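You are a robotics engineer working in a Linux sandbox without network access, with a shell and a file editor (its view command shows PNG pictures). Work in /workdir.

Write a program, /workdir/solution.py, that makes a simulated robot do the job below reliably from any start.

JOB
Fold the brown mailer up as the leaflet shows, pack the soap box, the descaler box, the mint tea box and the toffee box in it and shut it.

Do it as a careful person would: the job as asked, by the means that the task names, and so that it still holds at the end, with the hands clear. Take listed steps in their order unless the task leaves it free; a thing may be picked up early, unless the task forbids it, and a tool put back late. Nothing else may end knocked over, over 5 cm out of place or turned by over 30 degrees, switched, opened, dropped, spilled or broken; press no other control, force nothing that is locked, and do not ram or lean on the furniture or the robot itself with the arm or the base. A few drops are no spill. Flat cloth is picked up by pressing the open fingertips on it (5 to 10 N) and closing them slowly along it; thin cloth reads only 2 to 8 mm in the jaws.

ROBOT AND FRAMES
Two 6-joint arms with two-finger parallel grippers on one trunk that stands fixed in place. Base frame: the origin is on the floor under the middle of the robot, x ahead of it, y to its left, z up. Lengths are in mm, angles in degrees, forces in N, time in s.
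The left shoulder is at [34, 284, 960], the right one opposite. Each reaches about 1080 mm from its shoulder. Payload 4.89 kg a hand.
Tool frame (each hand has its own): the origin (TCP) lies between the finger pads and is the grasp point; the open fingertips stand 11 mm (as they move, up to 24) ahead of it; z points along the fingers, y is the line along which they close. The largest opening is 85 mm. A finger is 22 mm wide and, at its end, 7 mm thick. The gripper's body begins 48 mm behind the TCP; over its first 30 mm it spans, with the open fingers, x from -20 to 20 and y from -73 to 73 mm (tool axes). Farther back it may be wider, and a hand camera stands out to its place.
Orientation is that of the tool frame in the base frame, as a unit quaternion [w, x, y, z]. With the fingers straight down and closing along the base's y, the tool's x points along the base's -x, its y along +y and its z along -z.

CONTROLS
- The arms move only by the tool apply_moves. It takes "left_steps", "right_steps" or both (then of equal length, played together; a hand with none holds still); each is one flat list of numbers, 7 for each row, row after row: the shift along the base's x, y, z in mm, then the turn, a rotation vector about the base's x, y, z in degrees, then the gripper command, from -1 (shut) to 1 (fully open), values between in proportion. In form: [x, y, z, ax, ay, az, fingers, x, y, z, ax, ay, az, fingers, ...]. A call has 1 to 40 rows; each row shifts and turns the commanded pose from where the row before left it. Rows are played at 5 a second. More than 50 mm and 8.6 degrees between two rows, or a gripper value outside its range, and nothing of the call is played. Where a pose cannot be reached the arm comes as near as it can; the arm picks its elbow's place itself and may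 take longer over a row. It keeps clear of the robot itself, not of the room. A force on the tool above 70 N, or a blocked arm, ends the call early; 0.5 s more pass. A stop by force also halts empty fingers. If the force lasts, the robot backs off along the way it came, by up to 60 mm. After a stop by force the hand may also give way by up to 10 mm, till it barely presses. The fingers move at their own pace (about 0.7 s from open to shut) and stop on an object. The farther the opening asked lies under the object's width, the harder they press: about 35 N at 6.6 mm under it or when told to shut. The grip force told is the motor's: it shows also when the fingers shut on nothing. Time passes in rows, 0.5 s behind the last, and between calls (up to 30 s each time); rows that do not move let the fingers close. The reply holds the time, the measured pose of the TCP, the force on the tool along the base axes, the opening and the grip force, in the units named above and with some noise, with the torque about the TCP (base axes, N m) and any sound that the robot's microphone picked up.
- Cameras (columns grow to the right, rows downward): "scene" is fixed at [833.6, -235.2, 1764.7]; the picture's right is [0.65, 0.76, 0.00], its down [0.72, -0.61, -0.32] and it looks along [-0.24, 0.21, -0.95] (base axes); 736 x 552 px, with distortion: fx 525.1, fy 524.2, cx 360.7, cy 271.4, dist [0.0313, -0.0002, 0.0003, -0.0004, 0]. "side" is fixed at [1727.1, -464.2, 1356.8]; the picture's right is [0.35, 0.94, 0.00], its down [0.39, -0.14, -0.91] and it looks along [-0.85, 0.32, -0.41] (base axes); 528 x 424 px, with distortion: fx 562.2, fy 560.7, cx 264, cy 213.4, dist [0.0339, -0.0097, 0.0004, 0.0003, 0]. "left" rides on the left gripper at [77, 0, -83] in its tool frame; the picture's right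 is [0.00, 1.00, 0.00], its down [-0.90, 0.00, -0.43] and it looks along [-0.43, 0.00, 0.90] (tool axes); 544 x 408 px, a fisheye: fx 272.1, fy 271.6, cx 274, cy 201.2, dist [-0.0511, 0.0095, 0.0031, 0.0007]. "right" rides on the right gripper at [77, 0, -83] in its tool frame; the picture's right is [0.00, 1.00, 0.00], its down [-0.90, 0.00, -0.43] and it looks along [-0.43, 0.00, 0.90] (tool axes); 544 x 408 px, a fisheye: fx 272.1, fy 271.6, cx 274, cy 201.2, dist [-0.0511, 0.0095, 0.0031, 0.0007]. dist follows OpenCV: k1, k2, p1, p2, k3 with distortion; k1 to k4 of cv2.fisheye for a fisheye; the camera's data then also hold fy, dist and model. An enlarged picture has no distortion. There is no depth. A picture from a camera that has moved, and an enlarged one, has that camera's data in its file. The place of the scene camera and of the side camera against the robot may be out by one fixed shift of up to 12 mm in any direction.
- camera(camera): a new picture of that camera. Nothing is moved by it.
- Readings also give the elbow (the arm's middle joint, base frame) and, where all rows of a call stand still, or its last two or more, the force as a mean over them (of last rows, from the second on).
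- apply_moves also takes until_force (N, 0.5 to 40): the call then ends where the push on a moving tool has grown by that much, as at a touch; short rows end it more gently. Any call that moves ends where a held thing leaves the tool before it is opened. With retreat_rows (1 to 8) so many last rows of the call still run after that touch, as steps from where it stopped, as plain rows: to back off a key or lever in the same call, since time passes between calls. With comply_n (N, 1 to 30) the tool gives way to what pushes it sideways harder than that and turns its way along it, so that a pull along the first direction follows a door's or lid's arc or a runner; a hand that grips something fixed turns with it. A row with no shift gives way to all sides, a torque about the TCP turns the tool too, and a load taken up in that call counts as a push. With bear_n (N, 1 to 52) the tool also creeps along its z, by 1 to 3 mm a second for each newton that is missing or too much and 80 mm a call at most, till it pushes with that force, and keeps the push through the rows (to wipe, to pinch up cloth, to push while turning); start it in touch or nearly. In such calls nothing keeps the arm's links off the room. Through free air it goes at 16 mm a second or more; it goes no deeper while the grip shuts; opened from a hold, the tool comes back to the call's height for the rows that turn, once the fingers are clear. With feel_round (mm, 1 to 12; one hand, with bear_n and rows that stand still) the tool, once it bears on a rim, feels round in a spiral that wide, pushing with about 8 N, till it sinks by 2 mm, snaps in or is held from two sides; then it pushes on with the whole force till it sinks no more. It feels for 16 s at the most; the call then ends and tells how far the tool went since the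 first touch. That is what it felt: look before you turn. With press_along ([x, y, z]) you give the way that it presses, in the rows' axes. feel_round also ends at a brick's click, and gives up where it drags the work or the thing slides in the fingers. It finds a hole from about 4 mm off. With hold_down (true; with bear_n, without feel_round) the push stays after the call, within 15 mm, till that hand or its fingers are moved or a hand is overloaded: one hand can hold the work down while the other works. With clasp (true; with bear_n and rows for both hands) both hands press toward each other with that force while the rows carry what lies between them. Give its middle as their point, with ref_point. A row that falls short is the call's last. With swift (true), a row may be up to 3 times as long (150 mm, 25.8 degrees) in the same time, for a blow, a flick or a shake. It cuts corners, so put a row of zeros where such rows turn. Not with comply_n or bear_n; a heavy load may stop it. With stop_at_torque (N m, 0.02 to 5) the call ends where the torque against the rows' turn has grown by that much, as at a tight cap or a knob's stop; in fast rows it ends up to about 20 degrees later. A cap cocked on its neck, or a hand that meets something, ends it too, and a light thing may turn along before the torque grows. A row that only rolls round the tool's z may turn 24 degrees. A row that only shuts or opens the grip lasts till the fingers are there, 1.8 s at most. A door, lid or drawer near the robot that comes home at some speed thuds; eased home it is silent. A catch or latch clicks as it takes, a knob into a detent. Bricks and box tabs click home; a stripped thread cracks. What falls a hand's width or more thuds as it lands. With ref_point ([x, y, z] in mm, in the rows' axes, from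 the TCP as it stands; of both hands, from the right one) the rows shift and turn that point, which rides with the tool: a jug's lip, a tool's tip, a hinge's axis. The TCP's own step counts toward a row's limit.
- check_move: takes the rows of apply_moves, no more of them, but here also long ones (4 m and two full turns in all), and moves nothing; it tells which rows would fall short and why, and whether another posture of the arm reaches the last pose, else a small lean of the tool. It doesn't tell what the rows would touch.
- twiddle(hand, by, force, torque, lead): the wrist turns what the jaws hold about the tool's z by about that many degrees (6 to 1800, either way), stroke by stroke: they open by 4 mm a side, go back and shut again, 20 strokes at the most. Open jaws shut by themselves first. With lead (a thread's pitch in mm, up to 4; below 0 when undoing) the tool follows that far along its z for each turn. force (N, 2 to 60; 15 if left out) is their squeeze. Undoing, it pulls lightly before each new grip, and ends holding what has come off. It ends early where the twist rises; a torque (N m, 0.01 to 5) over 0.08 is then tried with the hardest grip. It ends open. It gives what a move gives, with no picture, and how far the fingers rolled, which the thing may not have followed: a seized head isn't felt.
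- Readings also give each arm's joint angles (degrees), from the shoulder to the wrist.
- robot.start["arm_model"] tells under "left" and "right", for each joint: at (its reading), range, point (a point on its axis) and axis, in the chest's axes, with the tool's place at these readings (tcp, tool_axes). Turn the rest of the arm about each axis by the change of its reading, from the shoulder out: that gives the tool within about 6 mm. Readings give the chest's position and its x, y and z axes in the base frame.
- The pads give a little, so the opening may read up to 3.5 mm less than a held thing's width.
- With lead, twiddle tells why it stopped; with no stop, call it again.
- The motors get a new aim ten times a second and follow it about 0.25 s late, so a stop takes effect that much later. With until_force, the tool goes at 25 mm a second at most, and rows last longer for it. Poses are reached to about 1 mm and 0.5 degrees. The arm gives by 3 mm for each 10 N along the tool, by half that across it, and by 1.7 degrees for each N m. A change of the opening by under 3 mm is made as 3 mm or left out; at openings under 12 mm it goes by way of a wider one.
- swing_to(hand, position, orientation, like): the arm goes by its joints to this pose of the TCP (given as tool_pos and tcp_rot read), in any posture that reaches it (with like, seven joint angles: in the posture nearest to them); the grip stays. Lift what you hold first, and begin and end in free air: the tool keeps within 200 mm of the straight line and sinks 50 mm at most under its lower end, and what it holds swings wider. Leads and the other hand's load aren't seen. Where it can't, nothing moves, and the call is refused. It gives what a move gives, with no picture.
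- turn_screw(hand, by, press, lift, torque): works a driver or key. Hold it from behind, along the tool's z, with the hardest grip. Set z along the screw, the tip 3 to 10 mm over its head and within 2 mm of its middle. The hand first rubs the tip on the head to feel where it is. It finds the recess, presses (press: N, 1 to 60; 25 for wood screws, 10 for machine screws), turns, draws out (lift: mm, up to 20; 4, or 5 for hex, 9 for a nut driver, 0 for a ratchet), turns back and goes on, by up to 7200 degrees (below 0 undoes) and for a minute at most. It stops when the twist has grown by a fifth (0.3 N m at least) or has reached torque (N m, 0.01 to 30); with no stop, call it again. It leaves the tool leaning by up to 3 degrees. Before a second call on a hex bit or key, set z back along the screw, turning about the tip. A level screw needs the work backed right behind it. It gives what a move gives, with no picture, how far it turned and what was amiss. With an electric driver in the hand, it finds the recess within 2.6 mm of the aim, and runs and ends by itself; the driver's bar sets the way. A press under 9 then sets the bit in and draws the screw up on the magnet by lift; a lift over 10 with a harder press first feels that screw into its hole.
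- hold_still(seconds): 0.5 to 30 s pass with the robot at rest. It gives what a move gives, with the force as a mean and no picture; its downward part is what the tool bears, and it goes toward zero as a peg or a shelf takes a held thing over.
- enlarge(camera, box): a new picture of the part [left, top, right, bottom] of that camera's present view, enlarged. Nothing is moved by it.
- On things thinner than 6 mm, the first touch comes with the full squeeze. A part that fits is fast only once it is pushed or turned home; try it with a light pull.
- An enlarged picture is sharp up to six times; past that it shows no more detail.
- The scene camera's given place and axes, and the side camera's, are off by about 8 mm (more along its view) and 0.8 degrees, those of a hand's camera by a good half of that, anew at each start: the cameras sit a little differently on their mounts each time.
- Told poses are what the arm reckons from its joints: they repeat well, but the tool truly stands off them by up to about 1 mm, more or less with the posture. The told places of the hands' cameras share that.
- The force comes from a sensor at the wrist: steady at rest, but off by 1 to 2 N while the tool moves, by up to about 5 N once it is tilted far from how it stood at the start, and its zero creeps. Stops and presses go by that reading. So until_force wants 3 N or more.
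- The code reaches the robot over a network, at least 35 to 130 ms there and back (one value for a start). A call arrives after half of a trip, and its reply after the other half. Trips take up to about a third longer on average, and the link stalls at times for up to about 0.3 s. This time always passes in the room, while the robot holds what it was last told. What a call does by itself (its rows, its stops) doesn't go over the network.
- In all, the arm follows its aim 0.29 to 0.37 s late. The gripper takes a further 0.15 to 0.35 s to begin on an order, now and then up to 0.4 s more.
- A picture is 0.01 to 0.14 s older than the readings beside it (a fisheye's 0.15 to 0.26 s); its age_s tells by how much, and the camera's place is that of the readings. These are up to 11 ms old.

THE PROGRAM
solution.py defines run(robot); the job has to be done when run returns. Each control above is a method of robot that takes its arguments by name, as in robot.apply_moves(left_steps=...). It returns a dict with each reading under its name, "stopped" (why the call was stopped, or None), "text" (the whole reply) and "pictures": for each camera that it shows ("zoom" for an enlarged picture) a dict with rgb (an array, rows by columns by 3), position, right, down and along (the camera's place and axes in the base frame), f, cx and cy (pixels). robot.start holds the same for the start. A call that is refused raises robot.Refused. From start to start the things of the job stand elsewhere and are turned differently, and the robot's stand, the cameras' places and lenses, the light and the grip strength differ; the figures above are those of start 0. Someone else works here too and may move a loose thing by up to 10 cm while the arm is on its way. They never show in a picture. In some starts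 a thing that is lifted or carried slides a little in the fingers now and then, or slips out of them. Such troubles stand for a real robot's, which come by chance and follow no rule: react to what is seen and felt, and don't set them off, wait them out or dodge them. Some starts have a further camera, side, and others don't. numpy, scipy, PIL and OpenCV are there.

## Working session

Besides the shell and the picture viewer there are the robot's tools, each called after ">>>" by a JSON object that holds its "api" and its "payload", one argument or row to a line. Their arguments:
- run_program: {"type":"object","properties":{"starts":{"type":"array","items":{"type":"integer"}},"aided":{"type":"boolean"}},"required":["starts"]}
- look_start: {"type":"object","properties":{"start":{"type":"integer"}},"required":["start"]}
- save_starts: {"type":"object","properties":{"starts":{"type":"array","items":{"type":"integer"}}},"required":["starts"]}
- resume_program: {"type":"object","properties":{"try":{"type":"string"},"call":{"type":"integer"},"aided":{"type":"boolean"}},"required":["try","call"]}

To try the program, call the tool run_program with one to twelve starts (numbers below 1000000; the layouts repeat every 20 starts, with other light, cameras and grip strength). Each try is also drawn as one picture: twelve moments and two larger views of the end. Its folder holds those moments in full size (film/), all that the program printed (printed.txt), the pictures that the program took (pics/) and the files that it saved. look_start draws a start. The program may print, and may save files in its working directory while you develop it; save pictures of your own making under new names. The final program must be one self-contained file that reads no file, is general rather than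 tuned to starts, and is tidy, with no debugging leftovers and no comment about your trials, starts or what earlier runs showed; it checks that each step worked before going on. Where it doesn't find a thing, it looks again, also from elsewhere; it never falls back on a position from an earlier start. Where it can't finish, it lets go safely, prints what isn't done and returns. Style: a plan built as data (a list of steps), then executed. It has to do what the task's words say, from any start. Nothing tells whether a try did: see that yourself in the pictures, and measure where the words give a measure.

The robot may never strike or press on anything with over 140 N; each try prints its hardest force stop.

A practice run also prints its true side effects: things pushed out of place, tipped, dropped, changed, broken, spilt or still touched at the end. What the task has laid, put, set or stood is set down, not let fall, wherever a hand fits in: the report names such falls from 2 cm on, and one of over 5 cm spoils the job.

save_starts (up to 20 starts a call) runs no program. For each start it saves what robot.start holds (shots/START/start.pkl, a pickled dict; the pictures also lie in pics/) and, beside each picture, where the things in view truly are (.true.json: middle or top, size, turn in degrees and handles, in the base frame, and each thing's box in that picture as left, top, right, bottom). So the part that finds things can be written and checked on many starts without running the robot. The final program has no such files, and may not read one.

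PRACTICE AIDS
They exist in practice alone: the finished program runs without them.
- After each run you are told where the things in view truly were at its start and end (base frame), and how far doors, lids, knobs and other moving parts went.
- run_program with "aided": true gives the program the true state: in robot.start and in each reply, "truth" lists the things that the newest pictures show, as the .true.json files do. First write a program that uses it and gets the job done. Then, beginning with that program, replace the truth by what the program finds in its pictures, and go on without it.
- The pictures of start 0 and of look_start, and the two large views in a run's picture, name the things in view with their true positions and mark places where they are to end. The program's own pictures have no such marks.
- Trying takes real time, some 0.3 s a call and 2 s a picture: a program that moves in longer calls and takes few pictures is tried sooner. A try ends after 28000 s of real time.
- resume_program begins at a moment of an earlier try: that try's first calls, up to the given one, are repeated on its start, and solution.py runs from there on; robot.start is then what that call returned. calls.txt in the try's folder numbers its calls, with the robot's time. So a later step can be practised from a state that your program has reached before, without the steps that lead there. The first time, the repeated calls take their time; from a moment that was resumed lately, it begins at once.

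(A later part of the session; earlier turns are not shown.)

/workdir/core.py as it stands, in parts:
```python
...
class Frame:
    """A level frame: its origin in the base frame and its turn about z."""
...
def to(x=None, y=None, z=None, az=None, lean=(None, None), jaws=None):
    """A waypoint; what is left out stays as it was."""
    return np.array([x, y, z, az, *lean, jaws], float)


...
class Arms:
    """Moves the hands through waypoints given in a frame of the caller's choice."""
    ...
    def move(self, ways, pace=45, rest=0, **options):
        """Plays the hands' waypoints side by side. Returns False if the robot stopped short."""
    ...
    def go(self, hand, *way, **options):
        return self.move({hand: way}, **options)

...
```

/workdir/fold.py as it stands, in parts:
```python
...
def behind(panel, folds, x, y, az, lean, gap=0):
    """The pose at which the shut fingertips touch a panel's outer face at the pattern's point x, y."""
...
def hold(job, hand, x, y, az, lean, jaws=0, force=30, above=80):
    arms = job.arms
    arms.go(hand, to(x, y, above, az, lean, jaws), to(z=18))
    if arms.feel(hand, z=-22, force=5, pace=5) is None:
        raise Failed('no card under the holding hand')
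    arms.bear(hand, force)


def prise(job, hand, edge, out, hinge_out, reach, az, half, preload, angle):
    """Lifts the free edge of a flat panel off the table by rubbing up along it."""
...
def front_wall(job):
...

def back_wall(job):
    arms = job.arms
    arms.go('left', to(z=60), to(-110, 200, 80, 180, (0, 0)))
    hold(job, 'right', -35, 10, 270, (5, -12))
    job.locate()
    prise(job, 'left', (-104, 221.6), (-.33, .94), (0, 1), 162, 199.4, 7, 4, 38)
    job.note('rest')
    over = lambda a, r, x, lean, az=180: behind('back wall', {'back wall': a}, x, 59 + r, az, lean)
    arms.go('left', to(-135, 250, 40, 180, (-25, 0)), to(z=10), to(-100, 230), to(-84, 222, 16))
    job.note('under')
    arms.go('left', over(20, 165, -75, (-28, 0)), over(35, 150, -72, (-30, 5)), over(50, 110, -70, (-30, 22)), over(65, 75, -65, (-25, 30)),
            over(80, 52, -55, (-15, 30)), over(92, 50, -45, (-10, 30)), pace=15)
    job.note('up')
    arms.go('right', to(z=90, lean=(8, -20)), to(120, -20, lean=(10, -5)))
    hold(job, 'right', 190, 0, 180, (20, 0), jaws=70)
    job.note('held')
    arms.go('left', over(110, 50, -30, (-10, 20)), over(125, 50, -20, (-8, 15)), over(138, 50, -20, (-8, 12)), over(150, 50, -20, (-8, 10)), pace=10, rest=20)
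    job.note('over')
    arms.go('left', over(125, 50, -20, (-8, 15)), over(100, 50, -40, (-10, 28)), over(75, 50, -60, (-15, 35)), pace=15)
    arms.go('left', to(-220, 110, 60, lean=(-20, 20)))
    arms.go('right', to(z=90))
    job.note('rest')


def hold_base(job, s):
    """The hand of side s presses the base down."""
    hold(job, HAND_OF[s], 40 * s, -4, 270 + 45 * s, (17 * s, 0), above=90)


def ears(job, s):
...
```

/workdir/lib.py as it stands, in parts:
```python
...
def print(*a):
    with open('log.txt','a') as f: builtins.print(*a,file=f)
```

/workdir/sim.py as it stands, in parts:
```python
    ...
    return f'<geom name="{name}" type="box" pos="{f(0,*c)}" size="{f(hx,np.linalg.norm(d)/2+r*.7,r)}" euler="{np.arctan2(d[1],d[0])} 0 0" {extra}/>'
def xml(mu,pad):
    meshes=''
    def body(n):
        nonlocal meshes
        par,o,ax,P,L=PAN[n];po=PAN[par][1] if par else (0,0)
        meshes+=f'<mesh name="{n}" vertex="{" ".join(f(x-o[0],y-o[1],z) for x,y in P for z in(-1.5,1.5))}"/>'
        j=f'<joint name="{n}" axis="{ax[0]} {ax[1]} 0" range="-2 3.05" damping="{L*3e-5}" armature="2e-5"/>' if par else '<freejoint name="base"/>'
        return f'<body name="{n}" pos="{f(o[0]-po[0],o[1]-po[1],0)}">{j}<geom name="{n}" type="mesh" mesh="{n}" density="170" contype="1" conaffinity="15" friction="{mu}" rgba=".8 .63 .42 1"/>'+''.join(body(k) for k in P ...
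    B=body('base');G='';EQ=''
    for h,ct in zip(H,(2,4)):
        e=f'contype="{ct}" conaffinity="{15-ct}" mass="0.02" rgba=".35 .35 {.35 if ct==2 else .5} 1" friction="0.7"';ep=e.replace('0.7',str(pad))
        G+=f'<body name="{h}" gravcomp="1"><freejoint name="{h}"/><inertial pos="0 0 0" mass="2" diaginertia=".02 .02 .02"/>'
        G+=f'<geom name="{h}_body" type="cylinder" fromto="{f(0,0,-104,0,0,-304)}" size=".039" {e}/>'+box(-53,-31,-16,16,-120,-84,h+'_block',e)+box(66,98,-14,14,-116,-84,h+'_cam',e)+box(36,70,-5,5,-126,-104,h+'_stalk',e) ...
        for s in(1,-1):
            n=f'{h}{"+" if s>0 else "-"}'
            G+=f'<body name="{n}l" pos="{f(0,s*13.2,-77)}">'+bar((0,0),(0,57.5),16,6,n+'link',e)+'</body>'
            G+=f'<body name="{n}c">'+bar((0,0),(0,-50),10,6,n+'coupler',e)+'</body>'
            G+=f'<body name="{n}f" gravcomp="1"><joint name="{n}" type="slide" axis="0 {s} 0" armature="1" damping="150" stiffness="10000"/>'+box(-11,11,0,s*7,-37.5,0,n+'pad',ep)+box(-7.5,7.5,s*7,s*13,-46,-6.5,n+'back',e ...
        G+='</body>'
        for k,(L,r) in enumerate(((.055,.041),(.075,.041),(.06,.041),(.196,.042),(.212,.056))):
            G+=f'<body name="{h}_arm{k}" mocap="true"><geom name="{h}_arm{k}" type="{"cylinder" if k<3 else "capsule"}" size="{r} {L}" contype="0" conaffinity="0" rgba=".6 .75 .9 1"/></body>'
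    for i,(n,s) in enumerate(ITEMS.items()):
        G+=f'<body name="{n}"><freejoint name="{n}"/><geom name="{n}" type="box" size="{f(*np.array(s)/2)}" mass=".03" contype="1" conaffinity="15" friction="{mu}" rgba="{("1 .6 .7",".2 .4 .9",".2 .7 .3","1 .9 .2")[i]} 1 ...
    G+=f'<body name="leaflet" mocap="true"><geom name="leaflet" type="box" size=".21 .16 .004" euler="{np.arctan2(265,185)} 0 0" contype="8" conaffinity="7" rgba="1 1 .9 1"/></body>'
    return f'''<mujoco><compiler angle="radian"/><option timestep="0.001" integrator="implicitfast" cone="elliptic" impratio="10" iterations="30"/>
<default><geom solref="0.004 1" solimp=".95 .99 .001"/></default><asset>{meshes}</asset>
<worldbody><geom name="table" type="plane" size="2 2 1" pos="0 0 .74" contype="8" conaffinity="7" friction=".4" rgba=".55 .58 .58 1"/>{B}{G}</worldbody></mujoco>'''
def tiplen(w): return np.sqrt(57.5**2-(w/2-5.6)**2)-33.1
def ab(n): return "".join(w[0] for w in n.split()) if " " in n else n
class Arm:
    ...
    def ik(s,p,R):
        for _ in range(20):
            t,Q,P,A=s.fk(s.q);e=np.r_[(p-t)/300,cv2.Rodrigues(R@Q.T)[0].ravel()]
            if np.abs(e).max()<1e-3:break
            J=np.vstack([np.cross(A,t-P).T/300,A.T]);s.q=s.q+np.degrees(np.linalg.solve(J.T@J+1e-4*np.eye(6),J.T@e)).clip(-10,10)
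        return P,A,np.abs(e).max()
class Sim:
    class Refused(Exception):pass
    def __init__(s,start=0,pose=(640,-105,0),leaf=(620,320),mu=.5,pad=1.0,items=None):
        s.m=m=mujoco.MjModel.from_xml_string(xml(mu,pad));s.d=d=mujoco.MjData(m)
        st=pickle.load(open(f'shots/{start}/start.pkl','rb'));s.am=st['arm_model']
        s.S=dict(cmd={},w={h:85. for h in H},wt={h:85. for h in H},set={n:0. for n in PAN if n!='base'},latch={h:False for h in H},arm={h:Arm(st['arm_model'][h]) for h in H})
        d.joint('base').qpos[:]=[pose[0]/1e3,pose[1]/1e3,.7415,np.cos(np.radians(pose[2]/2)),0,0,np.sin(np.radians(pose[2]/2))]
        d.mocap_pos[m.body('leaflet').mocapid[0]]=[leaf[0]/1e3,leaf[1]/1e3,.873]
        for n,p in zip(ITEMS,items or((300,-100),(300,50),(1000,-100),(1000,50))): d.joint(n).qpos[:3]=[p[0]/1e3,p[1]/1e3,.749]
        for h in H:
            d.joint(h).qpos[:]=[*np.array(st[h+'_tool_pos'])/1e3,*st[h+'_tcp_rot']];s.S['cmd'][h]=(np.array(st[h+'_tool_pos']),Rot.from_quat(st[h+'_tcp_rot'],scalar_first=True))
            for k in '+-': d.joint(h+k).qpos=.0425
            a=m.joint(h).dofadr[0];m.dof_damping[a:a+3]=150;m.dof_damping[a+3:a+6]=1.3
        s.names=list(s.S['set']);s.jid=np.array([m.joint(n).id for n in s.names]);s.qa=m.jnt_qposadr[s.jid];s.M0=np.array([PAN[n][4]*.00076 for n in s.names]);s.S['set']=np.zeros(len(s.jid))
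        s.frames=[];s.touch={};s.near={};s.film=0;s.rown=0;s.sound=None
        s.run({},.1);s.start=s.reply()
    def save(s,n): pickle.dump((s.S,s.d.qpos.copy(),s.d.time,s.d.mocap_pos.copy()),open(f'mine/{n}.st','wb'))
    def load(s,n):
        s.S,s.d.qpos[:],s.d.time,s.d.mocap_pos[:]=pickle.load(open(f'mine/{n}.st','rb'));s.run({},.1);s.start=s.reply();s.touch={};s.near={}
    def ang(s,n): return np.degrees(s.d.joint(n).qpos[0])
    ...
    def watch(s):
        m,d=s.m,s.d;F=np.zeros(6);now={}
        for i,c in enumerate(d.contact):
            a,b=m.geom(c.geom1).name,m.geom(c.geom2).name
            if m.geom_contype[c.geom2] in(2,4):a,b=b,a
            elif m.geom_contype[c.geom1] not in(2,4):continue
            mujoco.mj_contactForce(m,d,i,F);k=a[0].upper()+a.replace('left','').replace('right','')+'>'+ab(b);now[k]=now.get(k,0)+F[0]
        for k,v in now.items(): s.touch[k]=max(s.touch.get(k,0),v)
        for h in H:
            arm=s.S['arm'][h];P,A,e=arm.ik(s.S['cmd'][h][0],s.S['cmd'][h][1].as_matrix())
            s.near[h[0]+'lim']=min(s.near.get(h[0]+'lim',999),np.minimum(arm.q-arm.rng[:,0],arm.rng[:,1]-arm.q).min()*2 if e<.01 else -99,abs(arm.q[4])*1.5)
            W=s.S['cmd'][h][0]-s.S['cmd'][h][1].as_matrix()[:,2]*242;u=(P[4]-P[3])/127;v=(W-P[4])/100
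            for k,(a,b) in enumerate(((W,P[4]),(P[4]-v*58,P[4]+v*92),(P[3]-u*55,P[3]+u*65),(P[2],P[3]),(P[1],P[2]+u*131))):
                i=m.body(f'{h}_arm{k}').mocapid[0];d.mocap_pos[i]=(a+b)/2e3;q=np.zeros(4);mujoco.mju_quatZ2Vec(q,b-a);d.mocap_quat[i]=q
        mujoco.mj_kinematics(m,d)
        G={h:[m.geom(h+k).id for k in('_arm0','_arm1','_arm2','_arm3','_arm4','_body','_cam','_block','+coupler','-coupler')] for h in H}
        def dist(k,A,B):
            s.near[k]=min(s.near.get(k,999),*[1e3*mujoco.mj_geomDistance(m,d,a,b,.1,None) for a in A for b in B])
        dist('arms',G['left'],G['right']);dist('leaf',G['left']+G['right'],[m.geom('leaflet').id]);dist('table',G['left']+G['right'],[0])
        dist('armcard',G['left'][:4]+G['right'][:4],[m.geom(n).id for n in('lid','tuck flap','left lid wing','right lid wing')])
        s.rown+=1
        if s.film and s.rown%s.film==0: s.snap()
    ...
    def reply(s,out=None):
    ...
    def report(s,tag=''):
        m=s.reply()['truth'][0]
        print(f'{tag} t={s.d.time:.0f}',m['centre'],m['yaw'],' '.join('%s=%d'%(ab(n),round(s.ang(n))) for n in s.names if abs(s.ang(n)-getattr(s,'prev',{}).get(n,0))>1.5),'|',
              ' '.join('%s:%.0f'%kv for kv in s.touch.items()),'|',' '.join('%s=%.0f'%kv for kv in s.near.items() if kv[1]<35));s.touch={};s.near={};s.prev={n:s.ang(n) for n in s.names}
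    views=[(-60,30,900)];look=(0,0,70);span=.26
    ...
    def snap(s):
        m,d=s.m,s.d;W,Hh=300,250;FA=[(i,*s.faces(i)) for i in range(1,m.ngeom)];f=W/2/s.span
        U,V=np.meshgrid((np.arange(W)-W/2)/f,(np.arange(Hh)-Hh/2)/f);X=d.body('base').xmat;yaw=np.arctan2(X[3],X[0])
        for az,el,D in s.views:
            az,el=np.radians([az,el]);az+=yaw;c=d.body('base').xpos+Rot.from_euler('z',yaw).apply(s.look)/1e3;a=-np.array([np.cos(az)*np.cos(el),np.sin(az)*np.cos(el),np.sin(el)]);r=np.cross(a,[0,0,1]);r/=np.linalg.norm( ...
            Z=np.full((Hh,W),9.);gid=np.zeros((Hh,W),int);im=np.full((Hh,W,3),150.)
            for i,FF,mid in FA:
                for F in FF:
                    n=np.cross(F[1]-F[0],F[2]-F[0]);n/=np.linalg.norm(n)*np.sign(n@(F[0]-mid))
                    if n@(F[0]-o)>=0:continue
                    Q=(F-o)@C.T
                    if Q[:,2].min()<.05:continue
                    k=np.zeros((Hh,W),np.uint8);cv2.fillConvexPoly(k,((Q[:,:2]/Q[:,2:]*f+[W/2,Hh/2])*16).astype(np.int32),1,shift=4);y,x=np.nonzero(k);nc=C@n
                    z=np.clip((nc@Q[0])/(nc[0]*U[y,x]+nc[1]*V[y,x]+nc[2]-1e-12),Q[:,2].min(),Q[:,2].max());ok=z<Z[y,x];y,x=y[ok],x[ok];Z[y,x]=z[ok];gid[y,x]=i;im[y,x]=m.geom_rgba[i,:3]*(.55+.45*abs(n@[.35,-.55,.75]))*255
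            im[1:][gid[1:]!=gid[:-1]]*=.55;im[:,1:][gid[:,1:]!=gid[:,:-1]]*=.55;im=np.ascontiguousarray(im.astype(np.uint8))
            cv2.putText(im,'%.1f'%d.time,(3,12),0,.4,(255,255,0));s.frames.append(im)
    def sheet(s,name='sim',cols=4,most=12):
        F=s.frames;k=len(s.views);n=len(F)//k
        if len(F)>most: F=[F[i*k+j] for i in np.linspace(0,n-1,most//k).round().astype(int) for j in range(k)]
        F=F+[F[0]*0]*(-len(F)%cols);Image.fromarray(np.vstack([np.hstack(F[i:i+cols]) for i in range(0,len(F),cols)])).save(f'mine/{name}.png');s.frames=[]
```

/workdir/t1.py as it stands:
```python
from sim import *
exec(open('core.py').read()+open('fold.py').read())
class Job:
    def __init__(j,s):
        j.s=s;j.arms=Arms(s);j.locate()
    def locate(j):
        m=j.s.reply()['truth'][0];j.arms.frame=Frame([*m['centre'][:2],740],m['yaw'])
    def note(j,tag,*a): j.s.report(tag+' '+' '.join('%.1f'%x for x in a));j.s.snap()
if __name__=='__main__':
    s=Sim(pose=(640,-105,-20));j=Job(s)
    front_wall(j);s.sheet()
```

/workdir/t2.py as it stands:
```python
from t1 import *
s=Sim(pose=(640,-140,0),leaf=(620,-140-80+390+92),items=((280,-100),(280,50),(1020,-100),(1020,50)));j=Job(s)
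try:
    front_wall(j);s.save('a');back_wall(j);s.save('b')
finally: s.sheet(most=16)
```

```bash
cd /workdir && python - <<'E'
s=open('sim.py').read()
s=s.replace('def xml(mu,pad):','def xml(mu,pad,edge):').replace('type="plane" size="2 2 1" pos="0 0 .74"','type="box" size=".43 .35 .015" pos=".66 {edge/1e3+.35} .725"').replace('items=None):','items=None,edge=-220):').replace('xml(mu,pad))','xml(mu,pad,edge))').replace('for i in range(1,m.ngeom)]','for i in range(m.ngeom)]').replace('np.full((Hh,W,3),150.)','np.full((Hh,W,3),190.)')
s=s.replace("F=s.frames;k=len(s.views)","s.frames or s.snap();F=s.frames;k=len(s.views)").replace("if kv[1]<35","if kv[1]<30")
s=s.replace("k=a[0].upper()+a.replace('left','').replace('right','')+'>'+ab(b)","k=a[0].upper()+a.replace('left','').replace('right','').replace('+pad','').replace('-pad','')+'>'+ab(b)")
open('sim.py','w').write(s)
E
python t2.py
```

```text
over  t=19 [640.5, -138.2, 741.5] 0.7 fw=145 lfe=-16 rfe=-16 | L>base:32 R>fw:14 | arms=0 table=0
rest  t=22 [640.5, -138.1, 741.5] 0.7 fw=80 lfe=-5 rfe=-5 | L>base:32 R>fw:4 | table=0
edge 0.2 -0.2 t=34 [640.6, -138.1, 741.5] 0.7  | R>base:32 L>table:3 L>llw:3 | leaf=0 table=0
loaded  t=35 [640.6, -138.2, 741.5] 0.7  | L>table:5 R>base:30 L>llw:6 | leaf=0 table=0
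prised  t=37 [640.9, -138.8, 741.5] 0.7 bw=5 lid=10 | R>base:30 L>llw:11 | leaf=0 table=0
prised  t=39 [641.0, -139.0, 741.5] 0.8 bw=9 lid=23 | R>base:31 L>llw:8 | table=0
prised  t=40 [641.0, -139.0, 741.5] 0.9 bw=20 lid=26 | R>base:30 L>llw:3 | 
rest  t=41 [641.0, -139.0, 741.6] 0.9 bw=4 lid=9 | R>base:30 | table=0
under  t=44 [643.9, -144.5, 741.5] -2.1 bw=0 lid=20 | R>base:34 L-back>llw:17 | leaf=-11 table=0
up  t=48 [645.7, -146.7, 741.6] -2.7 bw=10 lid=134 tf=-78 llw=-17 | R>base:35 L-back>llw:27 L-link>llw:11 L-back>lid:2 L-coupler>llw:32 L>llw:2 L>lid:23 R_block>tf:7 | arms=29 leaf=-11 table=0
held  t=56 [651.8, -156.2, 741.7] 1.4 bw=4 lid=129 tf=-39 riw=2 | L>lid:3 R>riw:31 | rlim=20 arms=29 leaf=27 table=0
over  t=63 [652.8, -157.3, 741.6] 1.7 bw=46 lid=153 llw=-64 rlw=-7 | L>lid:21 R>riw:32 | table=0
rest  t=68 [652.5, -158.8, 741.7] 2.1 bw=24 lid=87 llw=-26 rlw=-1 rwt=0 riw=0 | L>lid:11 R>riw:30 | rlim=19 leaf=-16 table=0
```

View /workdir/mine/sim.png

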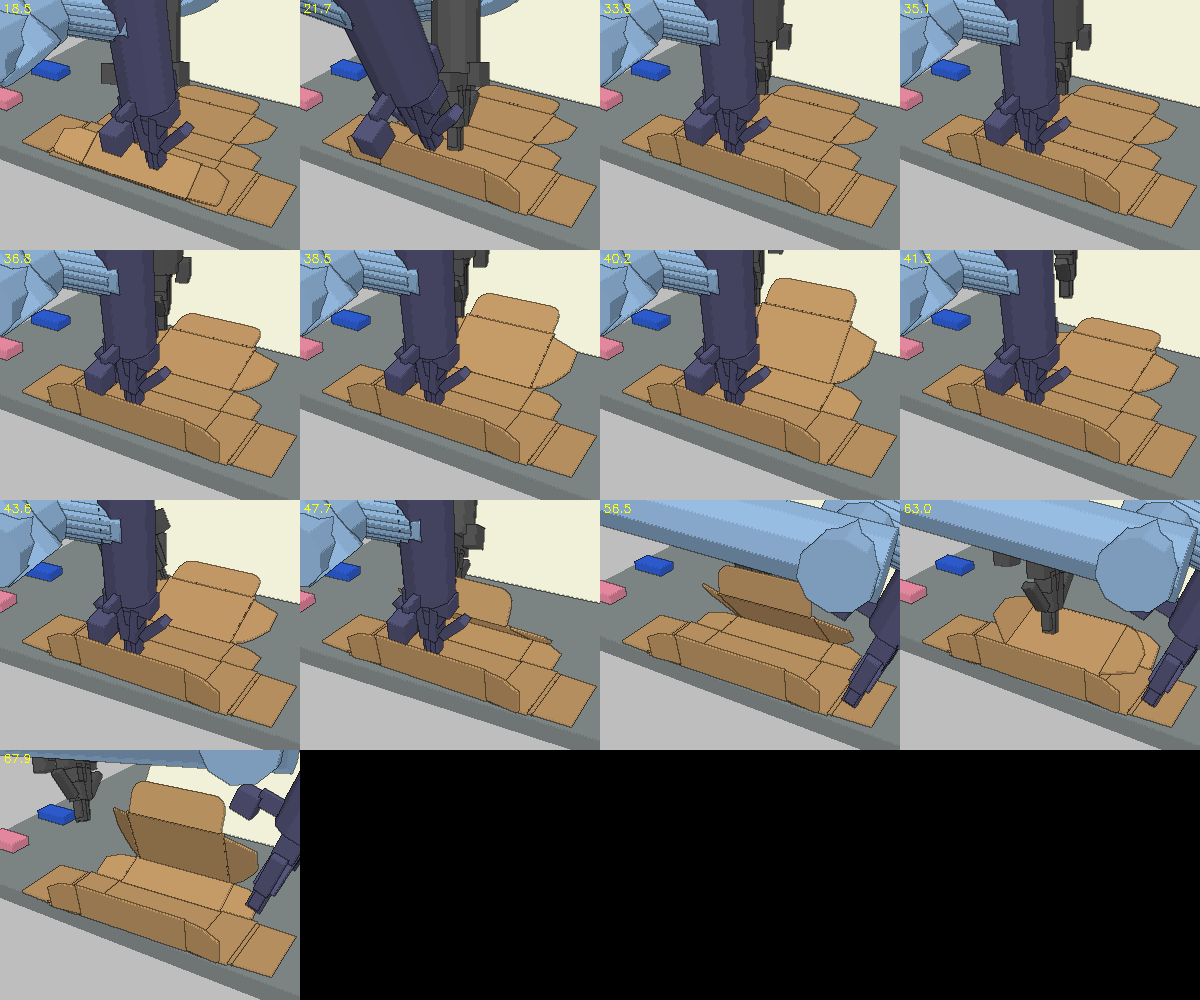

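```bash
cd /workdir && python - <<'E'
s=open('sim.py').read()
a=s.index("        def dist(k,A,B):");b=s.index("        s.rown+=1")
s=s[:a]+'''        def balls(ids):
            out=[]
            for i in ids:
                z=m.geom_size[i];R=d.geom_xmat[i].reshape(3,3)
                if m.geom_type[i]==mujoco.mjtGeom.mjGEOM_BOX: P=CORN*z;r=0
                else: L=z[1]-(z[0]*.6 if m.geom_type[i]==mujoco.mjtGeom.mjGEOM_CYLINDER else 0);P=np.linspace([0,0,-L],[0,0,L],9);r=z[0]
                out.append(np.c_[P@R.T+d.geom_xpos[i],np.full(len(P),r)])
            return np.vstack(out)
        def tobox(B,p,R,z):
            q=np.abs((B[:,:3]-p)@R)-z;return (np.linalg.norm(np.maximum(q,0),axis=1)+np.minimum(q.max(1),0)-B[:,3]).min()
        def put(k,v): s.near[k]=min(s.near.get(k,999),1e3*v)
        B={h:balls(G[h]) for h in H};put('arms',(np.linalg.norm(B['left'][:,None,:3]-B['right'][:,:3],axis=2)-B['left'][:,3:]-B['right'][:,3]).min())
        for h in H:
            for k in('leaflet','table'): put(h[0]+k[:4],tobox(B[h],d.geom(k).xpos,d.geom(k).xmat.reshape(3,3),m.geom(k).size))
            b=d.body('lid');R=b.xmat.reshape(3,3);put(h[0]+'card',tobox(B[h][:36],b.xpos+R[:,1]*.085,R,[.087,.085,.002]))
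'''+s[b:]
s=s.replace("def ab(n)","CORN=np.array([(a,b,c) for a in(-1,1) for b in(-1,1) for c in(-1,1)])\ndef ab(n)")
open('sim.py','w').write(s)
s=open('fold.py').read()
a=s.index("def back_wall(job):");b=s.index("def hold_base(")
s=s[:a]+'''def back_wall(job):
    arms = job.arms
    arms.go('left', to(z=90), to(-60, 10, 90, 180, (-15, -5)))
    arms.go('right', to(160, -20, 110, 270, (5, 0)), to(160, 200, 80), to(40, 305, 60))
    hold(job, 'left', 25, 10, 180, (-22, -8))
    job.locate()
    prise(job, 'right', (30, 289.7), (0, 1), (0, 1), 230.7, 270, 11, 3.5, 32)
    job.note('rest')
    arms.go('left', to(z=90), to(-190, 0))
    hold(job, 'left', -190, 0, 180, (-12, 0), jaws=70)
    job.locate()
    over = lambda a, r, x, lean, az=270, gap=0: behind('back wall', {'back wall': a}, x, 59 + r, az, (0, lean), gap)
    arms.go('right', to(-10, 305, 50, 270, (0, 35)), to(z=10), to(y=285))
    job.note('under')
    arms.go('right', *[over(a, 212, -10, np.interp(a, (10, 30, 70, 130), (35, 50, 50, 0))) for a in range(8, 131, 8)], pace=25, rest=5)
    job.note('up')
    arms.go('right', *[over(a, 212, -10, np.interp(a, (70, 130), (40, 0))) for a in range(120, 49, -10)], pace=40)
    arms.go('right', to(-10, 250, 120, 360, (0, 45)), to(-10, 135, 30, 360, (0, 55)))
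    job.note('rest')
    push = lambda a: over(a, 50, -10, np.interp(a, (70, 150), (55, 10)), 360)
    arms.go('right', *map(push, (70, 90, 110, 125, 138, 150)), pace=10, rest=20)
    job.note('over')
    arms.go('right', *map(push, (125, 100, 75)), to(y=130), pace=15)
    arms.go('right', to(220, 130, 60, lean=(20, 20)))
    arms.go('left', to(z=90))
    job.note('rest')


'''+s[b:]
open('fold.py','w').write(s)
E
cat > t2.py <<'E'
from t1 import *
s=Sim(pose=(640,-125,-28),leaf=(620,-220+390+92),items=((280,-100),(280,50),(1020,-100),(1020,50)));j=Job(s);s.views=[(10,20,1000)];s.look=(0,60,90)
if __name__=='__main__':
  try:
    front_wall(j);s.save('a');back_wall(j);s.save('b')
  finally: s.sheet(most=12)
E
python t2.py
```

```text
over  t=18 [642.1, -123.2, 741.5] -26.7 fw=144 lfe=-15 rfe=-15 | L>base:32 R>fw:13 | 
rest  t=21 [642.1, -123.2, 741.5] -26.7 fw=80 lfe=-5 rfe=-5 | L>base:31 R>fw:4 | 
edge 0.4 0.1 t=35 [642.1, -123.1, 741.5] -26.7  | L>base:30 R>table:4 R>tf:3 | rlim=-99 arms=-54 rleaf=30
loaded  t=37 [642.1, -123.2, 741.5] -26.7  | R>table:6 L>base:30 R>tf:8 | rlim=-41 arms=-55
prised  t=38 [641.8, -123.6, 741.4] -26.7 bw=2 lid=10 tf=5 | L>base:30 R>tf:12 | rlim=-41 arms=-53
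prised  t=40 [641.8, -123.7, 741.4] -26.7 bw=6 lid=19 | L>base:30 R>tf:8 | rlim=-49 arms=-40
prised  t=42 [641.7, -123.8, 741.5] -26.7 bw=16 lid=21 | L>base:30 R>tf:2 | rlim=-62 arms=-34
rest  t=43 [641.7, -123.8, 741.4] -26.7 bw=2 lid=6 tf=0 | L>base:30 | rlim=-99 arms=-30Traceback (most recent call last):
  File "/workdir/t2.py", line 5, in <module>
    front_wall(j);s.save('a');back_wall(j);s.save('b')
                              ~~~~~~~~~^^^
  File "<string>", line 286, in back_wall
  File "<string>", line 152, in go
  File "<string>", line 148, in move
t1.Failed: the arm was stopped: force over 70
```

View /workdir/mine/sim.png

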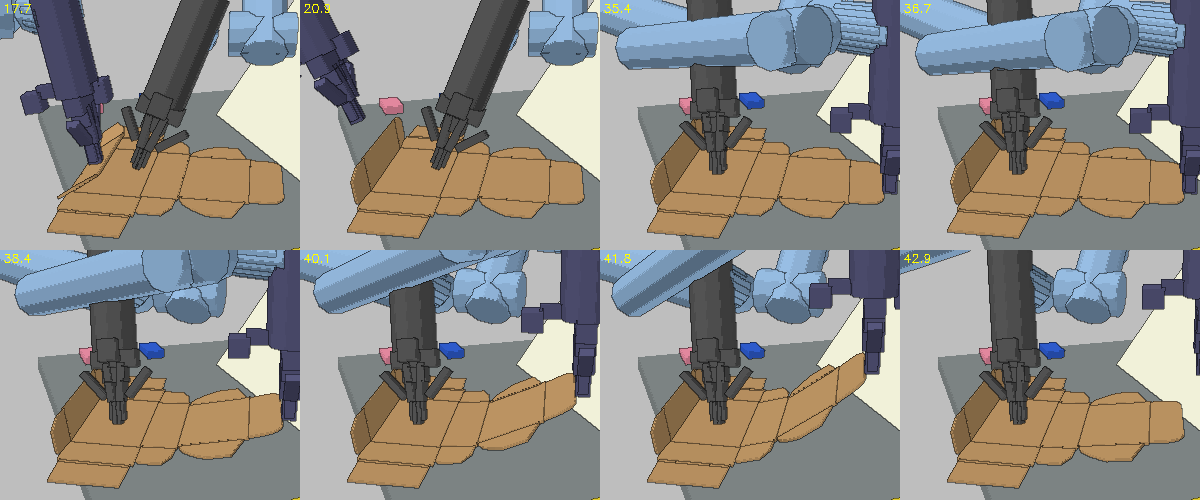

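```bash
cd /workdir && python - <<'E'
import pickle,numpy as np,json,glob
for i in range(20):
    st=pickle.load(open(f'shots/{i}/start.pkl','rb'));T={}
    for f in glob.glob(f'shots/{i}/pics/*.true.json'):
        for t in json.load(open(f))['things']:T[t['name']]=t
    c=np.array(st['chest position']);B=[np.array(st['arm_model'][h]['point'][0])+c for h in('left','right')]
    o=f'{i:2d} z{c[2]:.0f} '
    for n in('brown mailer','leaflet','soap box','descaler box','mint tea box','toffee box'):
        t=T.get(n)
        if t: o+='%s(%d,%d,%d)'%(n[:2],*t['centre'][:2],t['yaw'])+('[%d,%d] '%tuple(np.linalg.norm(t['centre'][:2]-b[:2]) for b in B) if 'box' in n else ' ')
    print(o)
m=st['arm_model']['right']
for k in m: print(k,m[k])
E
```

```text
 0 z960 br(632,-95,-5) le(562,314,5) so(433,116,87)[480,653] de(303,104,34)[398,577] mi(987,-96,14)[1060,981] to(829,18,-130)[867,885] 
 1 z960 br(681,-97,35) le(582,346,1) so(330,-59,-22)[550,450] de(420,142,-25)[455,667] mi(997,-136,-43)[1089,979] to(809,192,-21)[783,967] 
 2 z960 br(677,-83,-25) le(613,376,6) so(389,-51,-74)[574,494] de(517,174,91)[518,749] mi(931,152,114)[911,1041] to(1010,-46,-139)[1058,1020] 
 3 z960 br(595,-172,-37) le(631,262,9) so(335,-166,28)[647,374] de(294,-24,70)[501,459] mi(878,-154,161)[999,860] to(941,-1,81)[976,975] 
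 4 z960 br(694,-76,14) le(645,394,-2) so(371,-41,-128)[555,490] de(467,12,-18)[576,593] mi(889,86,-73)[893,971] to(986,129,-45)[970,1076] 
 5 z960 br(666,-83,7) le(710,331,-3) so(470,40,-59)[559,616] de(369,-123,152)[625,428] mi(992,-144,-117)[1089,972] to(963,-20,-101)[1004,987] 
 6 z960 br(732,11,53) le(590,381,5) so(382,-87,98)[600,463] de(421,19,146)[539,568] mi(898,255,-147)[853,1075] to(996,48,28)[1007,1046] 
 7 z960 br(616,-46,-32) le(586,322,4) so(304,-139,-83)[609,372] de(352,91,107)[439,588] mi(994,-120,145)[1078,980] to(951,16,-163)[978,991] 
 8 z960 br(600,-48,0) le(644,370,-4) so(348,99,169)[431,593] de(375,-150,-174)[651,414] mi(787,141,79)[778,918] to(959,-9,-88)[996,988] 
 9 z960 br(675,-65,-20) le(686,348,0) so(447,-163,67)[699,464] de(363,83,-143)[453,587] mi(1002,-89,-147)[1070,998] to(996,62,-132)[1002,1052] 
10 z960 br(690,-101,-8) le(571,332,1) so(282,-30,150)[502,448] de(472,104,-76)[519,666] mi(867,147,-116)[852,986] to(1005,90,75)[1001,1073] 
11 z960 br(679,73,149) le(769,327,-3) so(381,-16,-126)[541,515] de(379,102,139)[450,611] mi(1063,-136,2)[1146,1042] to(965,-43,-50)[1016,980] 
12 z960 br(659,-203,-27) le(702,233,-1) so(313,8,-77)[483,497] de(293,-137,121)[603,366] mi(929,-19,152)[973,957] to(933,82,-172)[936,1007] 
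13 z960 br(676,-103,-20) le(760,319,-7) so(392,-59,-102)[582,490] de(414,-180,-129)[696,427] mi(989,121,-117)[976,1075] to(956,-44,-145)[1009,971] 
14 z960 br(649,-125,-12) le(582,340,0) so(326,112,175)[406,594] de(515,133,95)[537,716] mi(979,-124,102)[1067,965] to(940,43,25)[957,994] 
15 z960 br(594,-103,-8) le(577,334,4) so(427,129,32)[468,660] de(278,-99,69)[563,388] mi(969,-142,171)[1068,950] to(893,63,-83)[906,962] 
16 z960 br(628,-80,-2) le(682,317,-6) so(338,-109,53)[597,417] de(402,107,-167)[463,628] mi(937,-102,-131)[1020,933] to(902,95,140)[902,987] 
17 z960 br(604,20,36) le(710,387,0) so(298,27,-129)[459,506] de(339,278,-124)[313,751] mi(868,54,13)[886,936] to(941,167,124)[916,1058] 
18 z960 br(655,-78,-16) le(619,365,6) so(369,144,40)[414,643] de(514,136,16)[535,717] mi(1025,155,-50)[1000,1123] to(890,20,53)[921,939] 
19 z960 br(645,-119,12) le(654,291,-1) so(316,80,-73)[425,561] de(357,-54,99)[559,471] mi(950,-151,-103)[1057,929] to(827,97,-163)[832,925] 
at [-6.19, -0.54, 0.0, 105.08, 104.64, 90.04, -6.17]
range [[-170.0, 170.0], [-95.0, 112.0], [0.0, 0.0], [2.0, 164.0], [-66.0, 273.0], [-170.0, 170.0], [-175.0, 175.0]]
point [[60.0, -420.0, 0.0], [74.9, -282.8, 0.0], [74.9, -282.8, 0.0], [56.8, -412.6, 425.0], [434.0, -453.5, 326.5], [447.7, -327.2, 326.5], [547.3, -338.1, 226.7]]
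axis [[0.0, 0.0, 1.0], [0.1078, 0.9942, 0.0], [0.0, 0.0, 0.0], [0.1078, 0.9942, 0.0], [-0.1078, -0.9942, 0.0], [-0.9942, 0.1078, -0.0018], [0.0017, -0.0009, -1.0]]
slides [False, False, False, False, False, False, False]
tcp [547.6, -338.2, 84.7]
tool_axes [[-1.0, 0.0003, -0.0017], [0.0003, 1.0, -0.0009], [0.0017, -0.0009, -1.0]]
```

```bash
cd /workdir
python - <<'E'
s=open('fold.py').read()
a=s.index("def back_wall(job):");b=s.index("def hold_base(")
s=s[:a]+'''def back_wall(job):
    arms = job.arms
    arms.go('left', to(z=90), to(-30, 5, 90, 180, (-28, -8)))
    arms.go('right', to(160, -20, 110, 270, (5, 0)), to(140, 200, 80))
    hold(job, 'left', 28, 5, 180, (-28, -8))
    job.locate()
    prise(job, 'right', (104, 221.6), (.33, .94), (0, 1), 162.6, 340.6, 7, 3.5, 88)
    job.note('rest')
    arms.go('right', to(180, 260, 200))
    arms.go('left', to(z=90), to(-190, 0, lean=(-10, 0)))
    hold(job, 'left', -190, 0, 180, (-10, 0), jaws=70)
    job.locate()
    over = lambda a, r, x, lean, az=270, gap=0: behind('back wall', {'back wall': a}, x, 59 + r, az, (0, lean), gap)
    arms.go('right', to(200, 230, 60, 360, (0, 25)), to(z=12), to(0))
    job.note('under')
    push = lambda a: over(a, 50, 0, np.interp(a, (100, 150), (25, 10)), 360)
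    arms.go('right', to(y=190), to(y=150, z=27), to(y=115, z=42), *map(push, (90, 110, 125, 138, 150)), pace=10, rest=20)
    job.note('over')
    arms.go('right', *map(push, (125, 100, 75)), to(y=130), pace=15)
    arms.go('right', to(220, 130, 60, lean=(10, 10)))
    arms.go('left', to(z=90))
    job.note('rest')


'''+s[b:]
open('fold.py','w').write(s)
E
sed -i 's/pose=(640,-125,-28)/pose=(545,-132,-25)/; s/items=((280,-100),(280,50)/items=((280,200),(280,120)/' t2.py; python t2.py
```

```text
over  t=18 [547.0, -130.0, 741.5] -23.7 fw=144 lfe=-15 rfe=-15 | L>base:32 R>fw:14 | 
rest  t=21 [547.0, -130.0, 741.6] -23.6 fw=80 lfe=-5 rfe=-5 | L>base:31 R>fw:4 | 
edge 0.2 -0.1 t=37 [547.1, -129.9, 741.4] -23.6  | L>base:30 R>table:2 R>rlw:3 | 
loaded  t=38 [547.1, -129.9, 741.4] -23.6  | R>table:5 L>base:30 R>rlw:7 | 
prised  t=41 [546.7, -130.3, 741.4] -23.6 bw=13 lid=24 | L>base:30 R>rlw:11 | 
prised  t=44 [546.6, -130.4, 741.4] -23.6 lid=14 | L>base:30 R>rlw:3 | lcard=8
prised  t=46 [546.6, -130.4, 741.4] -23.6 bw=9 lid=10 | L>base:30 | 
rest  t=48 [546.6, -130.4, 741.4] -23.6  | L>base:30 | Traceback (most recent call last):
  File "/workdir/t2.py", line 5, in <module>
    front_wall(j);s.save('a');back_wall(j);s.save('b')
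                              ~~~~~~~~~^^^
  File "<string>", line 287, in back_wall
  File "<string>", line 152, in go
  File "<string>", line 148, in move
t1.Failed: the arm was stopped: force over 70
```

View /workdir/mine/sim.png

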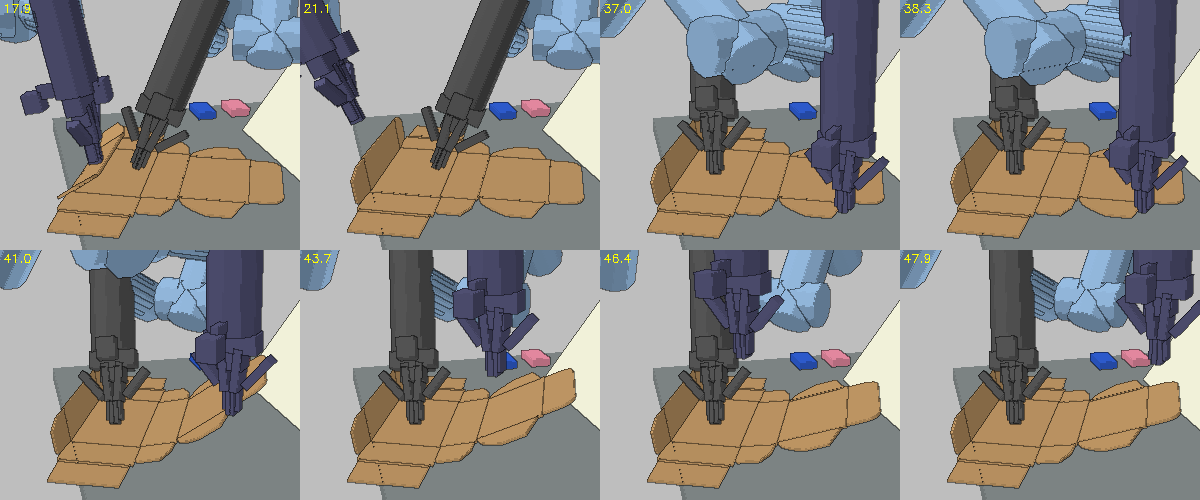

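```bash
cd /workdir && python - <<'E'
s=open('fold.py').read()
a=s.index("    prise(job, 'right', (104");b=s.index("def hold_base(")
s=s[:a]+'''    prise(job, 'right', (104, 221.6), (.33, .94), (0, 1), 162.6, 340.6, 7, 3.5, 45)
    job.note('rest')
    arms.move({'right': [to(150, 260, 110, 300, (0, 0))], 'left': [to(z=90), to(-190, 0, lean=(-10, 0), jaws=70)]})
    hold(job, 'left', -190, 0, 180, (-10, 0), jaws=70)
    job.locate()
    edge = lambda a: to(-20, 59 + 11 + 229 * cos(a), 229 * sin(a) - 22, 270, (0, 0))
    over = lambda a, r, x, lean, az=270, gap=0: behind('back wall', {'back wall': a}, x, 59 + r, az, (0, lean), gap)
    arms.go('right', to(110, 315, az=270), to(-20, 310), to(z=8))
    job.note('under')
    arms.go('right', *map(edge, range(8, 90, 8)), *[over(a, 207, -20, 0) for a in range(96, 130, 8)], pace=35, rest=5)
    job.note('up')
    arms.go('right', *[over(a, 207, -20, 0) for a in range(120, 95, -10)], *map(edge, range(90, 49, -10)))
    arms.go('right', to(0, 200, 100, 360, (0, 10)), to(0, 175, 30, lean=(0, 25)))
    job.note('rest')
    push = lambda a: over(a, 50, 0, np.interp(a, (100, 150), (25, 10)), 360)
    arms.go('right', to(y=115, z=42), *map(push, (90, 110, 125, 138, 150)), pace=10, rest=20)
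    job.note('over')
    arms.go('right', *map(push, (125, 100, 75)), to(y=130), pace=15)
    arms.go('right', to(200, 130, 60, lean=(5, 10)))
    arms.go('left', to(z=90))
    job.note('rest')


'''+s[b:]
open('fold.py','w').write(s)
E
python t2.py | tail -n +4; cat > t3.py <<'E'
from t2 import *
s.load('b');j=Job(s);s.views=[(-50,25,900)];s.look=(0,0,80);s.report()
try:
    ears(j,1);ears(j,-1);s.save('c')
finally: s.sheet(most=12)
E
python t3.py
```

```text
loaded  t=38 [547.1, -129.9, 741.4] -23.6  | R>table:5 L>base:30 R>rlw:7 | 
prised  t=40 [546.8, -130.2, 741.4] -23.7 bw=5 lid=14 | L>base:30 R>rlw:12 | 
prised  t=42 [546.7, -130.3, 741.4] -23.6 bw=13 lid=24 | L>base:30 R>rlw:6 | 
prised  t=43 [546.6, -130.4, 741.5] -23.6 bw=26 lid=28 | L>base:31 R>rlw:3 | 
rest  t=44 [546.6, -130.4, 741.4] -23.6 bw=7 lid=9 | L>base:30 | 
 t=68 [652.5, -158.8, 741.7] 2.1 fw=81 bw=24 lid=87 tf=-39 lfe=-5 llw=-26 rfe=-5 |  | 
at  t=82 [648.3, -158.8, 741.5] 3.6 bw=10 lid=101 rlw=-12 | L>base:36 R>rbe:26 R+coupler>rlw:5 | rlim=-99 arms=-45
over  t=88 [647.5, -159.0, 741.5] 3.4 bw=19 lid=86 rlw=18 | L>base:33 R+coupler>rlw:11 R>rbe:11 L_block>tf:2 | rlim=-164 arms=-10 rtabl=-45
rest  t=91 [647.4, -158.8, 741.5] 3.6  | L>base:33 | rlim=-152 arms=-9 rtabl=-38
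at  t=93 [647.2, -158.5, 741.5] 3.8  | L>base:33 | rlim=-143 arms=-12 rtabl=24
over  t=99 [646.7, -158.1, 741.5] 4.1 fw=77 rfe=164 | L>base:33 R>rfe:2 R+back>rfe:2 | rlim=-160 arms=16 rtabl=-53
rest  t=102 [646.5, -157.9, 741.4] 4.3 fw=81 rfe=90 | L>base:33 R>rfe:1 R+back>rfe:0 | rlim=-149 arms=-8 rtabl=-35
at  t=115 [647.1, -157.8, 741.5] 4.1 bw=6 lid=105 llw=-44 | R>base:31 L-coupler>llw:3 L>lbe:0 | rlim=-99 arms=-46
over  t=121 [647.2, -157.7, 741.5] 4.0 bw=17 lid=86 llw=-26 | R>base:31 L-coupler>llw:1 L>lbe:4 | arms=20
rest  t=124 [647.2, -157.7, 741.5] 4.0  | R>base:30 | 
at  t=126 [647.3, -157.6, 741.5] 4.0  | R>base:31 | arms=18
over  t=132 [647.5, -157.4, 741.5] 3.9 lfe=163 | R>base:31 L>lfe:2 L-back>lfe:2 | arms=21
rest  t=135 [647.5, -157.3, 741.5] 3.8 fw=81 lfe=90 | R>base:30 L>lfe:1 L-back>lfe:0 | Traceback (most recent call last):
  File "/workdir/t2.py", line 5, in <module>
    front_wall(j);s.save('a');back_wall(j);s.save('b')
                              ~~~~~~~~~^^^
  File "<string>", line 287, in back_wall
  File "<string>", line 152, in go
  File "<string>", line 148, in move
t1.Failed: the arm was stopped: force over 70
```

View /workdir/mine/sim.png

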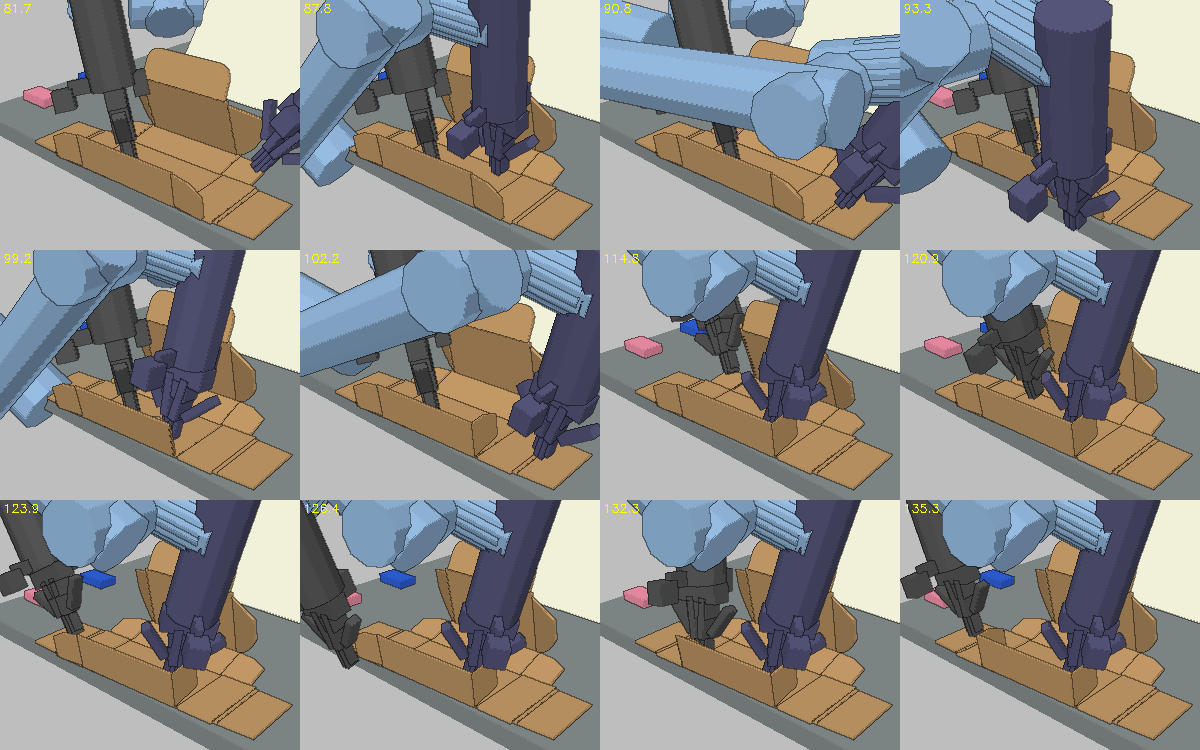

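```bash
cd /workdir && python - <<'E'
s=open('fold.py').read()
s=s.replace("to(110, 315, az=270), to(-20, 310), to(z=8))","to(110, 305, az=270), to(0, 303), to(z=25))").replace("to(-20, 59 + 11","to(0, 59 + 11").replace("207, -20, 0)","207, 0, 0)").replace("range(8, 90, 8)","range(12, 90, 8)")
open('fold.py','w').write(s)
E
cat > t1.py <<'E'
"""usage: t1.py from to 'code' [az,el,dist ...]"""
import sys,os
from sim import *
for fn in('core.py','fold.py'): exec(compile(open(fn).read(),fn,'exec'))
class Job:
    def __init__(j,s):
        j.s=s;j.arms=Arms(s);j.locate()
    def locate(j):
        m=j.s.reply()['truth'][0];j.arms.frame=Frame([*m['centre'][:2],740],m['yaw'])
    def note(j,tag,*a): j.s.report(tag+' '+' '.join('%.1f'%x for x in a));j.s.snap()
if __name__=='__main__':
    s=Sim(pose=(545,-132,-25),leaf=(620,-220+390+92),items=((280,200),(280,120),(1020,-100),(1020,50)),mu=float(os.environ.get('MU',.5)))
    if sys.argv[1]!='-': s.load(sys.argv[1]);s.prev={n:s.ang(n) for n in s.names}
    j=Job(s);s.views=[eval(v) for v in sys.argv[4:]] or [(-50,25,900)];s.look=(0,0,80)
    try: exec(sys.argv[3]);s.save(sys.argv[2])
    except Failed as e:
        import traceback;print('FAILED',e,[(f.name,f.lineno) for f in traceback.extract_tb(e.__traceback__) if f.filename=='fold.py']);j.note('fail')
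    s.sheet(most=8)
E
sed -i "s/print(f'{tag} t={s.d.time:.0f}',m\['centre'\],m\['yaw'\]/print(f'{tag} t={s.d.time:.0f}','(%.0f %.0f %.0f)'%(*m['centre'][:2],m['yaw'])/; s/s.q=s.q+np.degrees(np.linalg.solve(J.T@J+1e-4\*np.eye(6),J.T@e)).clip(-10,10)/&;s.q[2]=max(s.q[2],4)/" sim.py
python t1.py a b 'back_wall(j)' | tail -n +7;python t1.py b c 'ears(j,1);ears(j,-1)'
```

```text
under  t=55 (546 -130 -24)  | L>liw:30 | arms=7
up  t=60 (546 -131 -24) bw=108 lid=27 tf=2 | L>liw:31 R>tf:1 | 
rest  t=66 (546 -131 -24) bw=52 lid=12 tf=0 | R>tf:1 L>liw:30 R+coupler>tf:2 | 
over  t=75 (545 -134 -25) bw=144 lid=15 lbe=-16 rbe=-16 | L>liw:31 R+coupler>lid:0 R+back>bw:2 R>bw:15 | 
rest  t=81 (545 -134 -25) bw=79 lid=13 lbe=-6 rbe=-6 | R>bw:3 L>liw:30 R+back>bw:1 | 
at  t=95 (545 -134 -25)  | L>base:34 | rlim=-99 arms=26
over  t=101 (544 -130 -23) bw=63 rbe=150 rlw=112 | L>base:33 R>rbe:2 L_block>lid:2 R+coupler>rlw:4 R+back>rbe:2 R_palm>rlw:1 R_block>rlw:2 | lcard=18
rest  t=104 (544 -130 -22) bw=72 rbe=84 rlw=67 | L>base:34 R_block>rlw:0 R>rbe:1 R+back>rbe:0 | 
at  t=106 (544 -130 -22)  | L>base:33 | 
over  t=112 (544 -129 -22) fw=76 rfe=171 | L>base:33 R>rfe:2 R+back>rfe:2 | 
rest  t=115 (544 -129 -22) fw=81 rfe=94 | L>base:33 R>rfe:1 R+back>rfe:0 | 
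at  t=128 (544 -129 -22)  | R>base:32 | lleaf=19
over  t=134 (546 -128 -23) bw=65 lbe=154 llw=119 rlw=65 | R>base:32 L>lbe:1 R_body>rlw:0 L-coupler>llw:3 R-coupler>rlw:3 L-back>lbe:1 L_palm>llw:1 L_body>llw:1 L_block>llw:5 | lleaf=22
rest  t=137 (546 -128 -23) bw=73 lbe=85 llw=68 | R>base:30 L_block>llw:1 L>lbe:1 L-back>lbe:0 | 
at  t=139 (546 -128 -23)  | R>base:31 | 
over  t=145 (546 -128 -23) fw=77 bw=77 lid=15 lfe=166 llw=117 | R>base:31 L>lfe:1 L-back>lfe:2 L_block>llw:1 | 
rest  t=148 (546 -128 -23) fw=81 bw=73 lid=13 lfe=91 llw=68 | R>base:31 L>lfe:1 L_block>llw:1 L-back>lfe:0 | 
```

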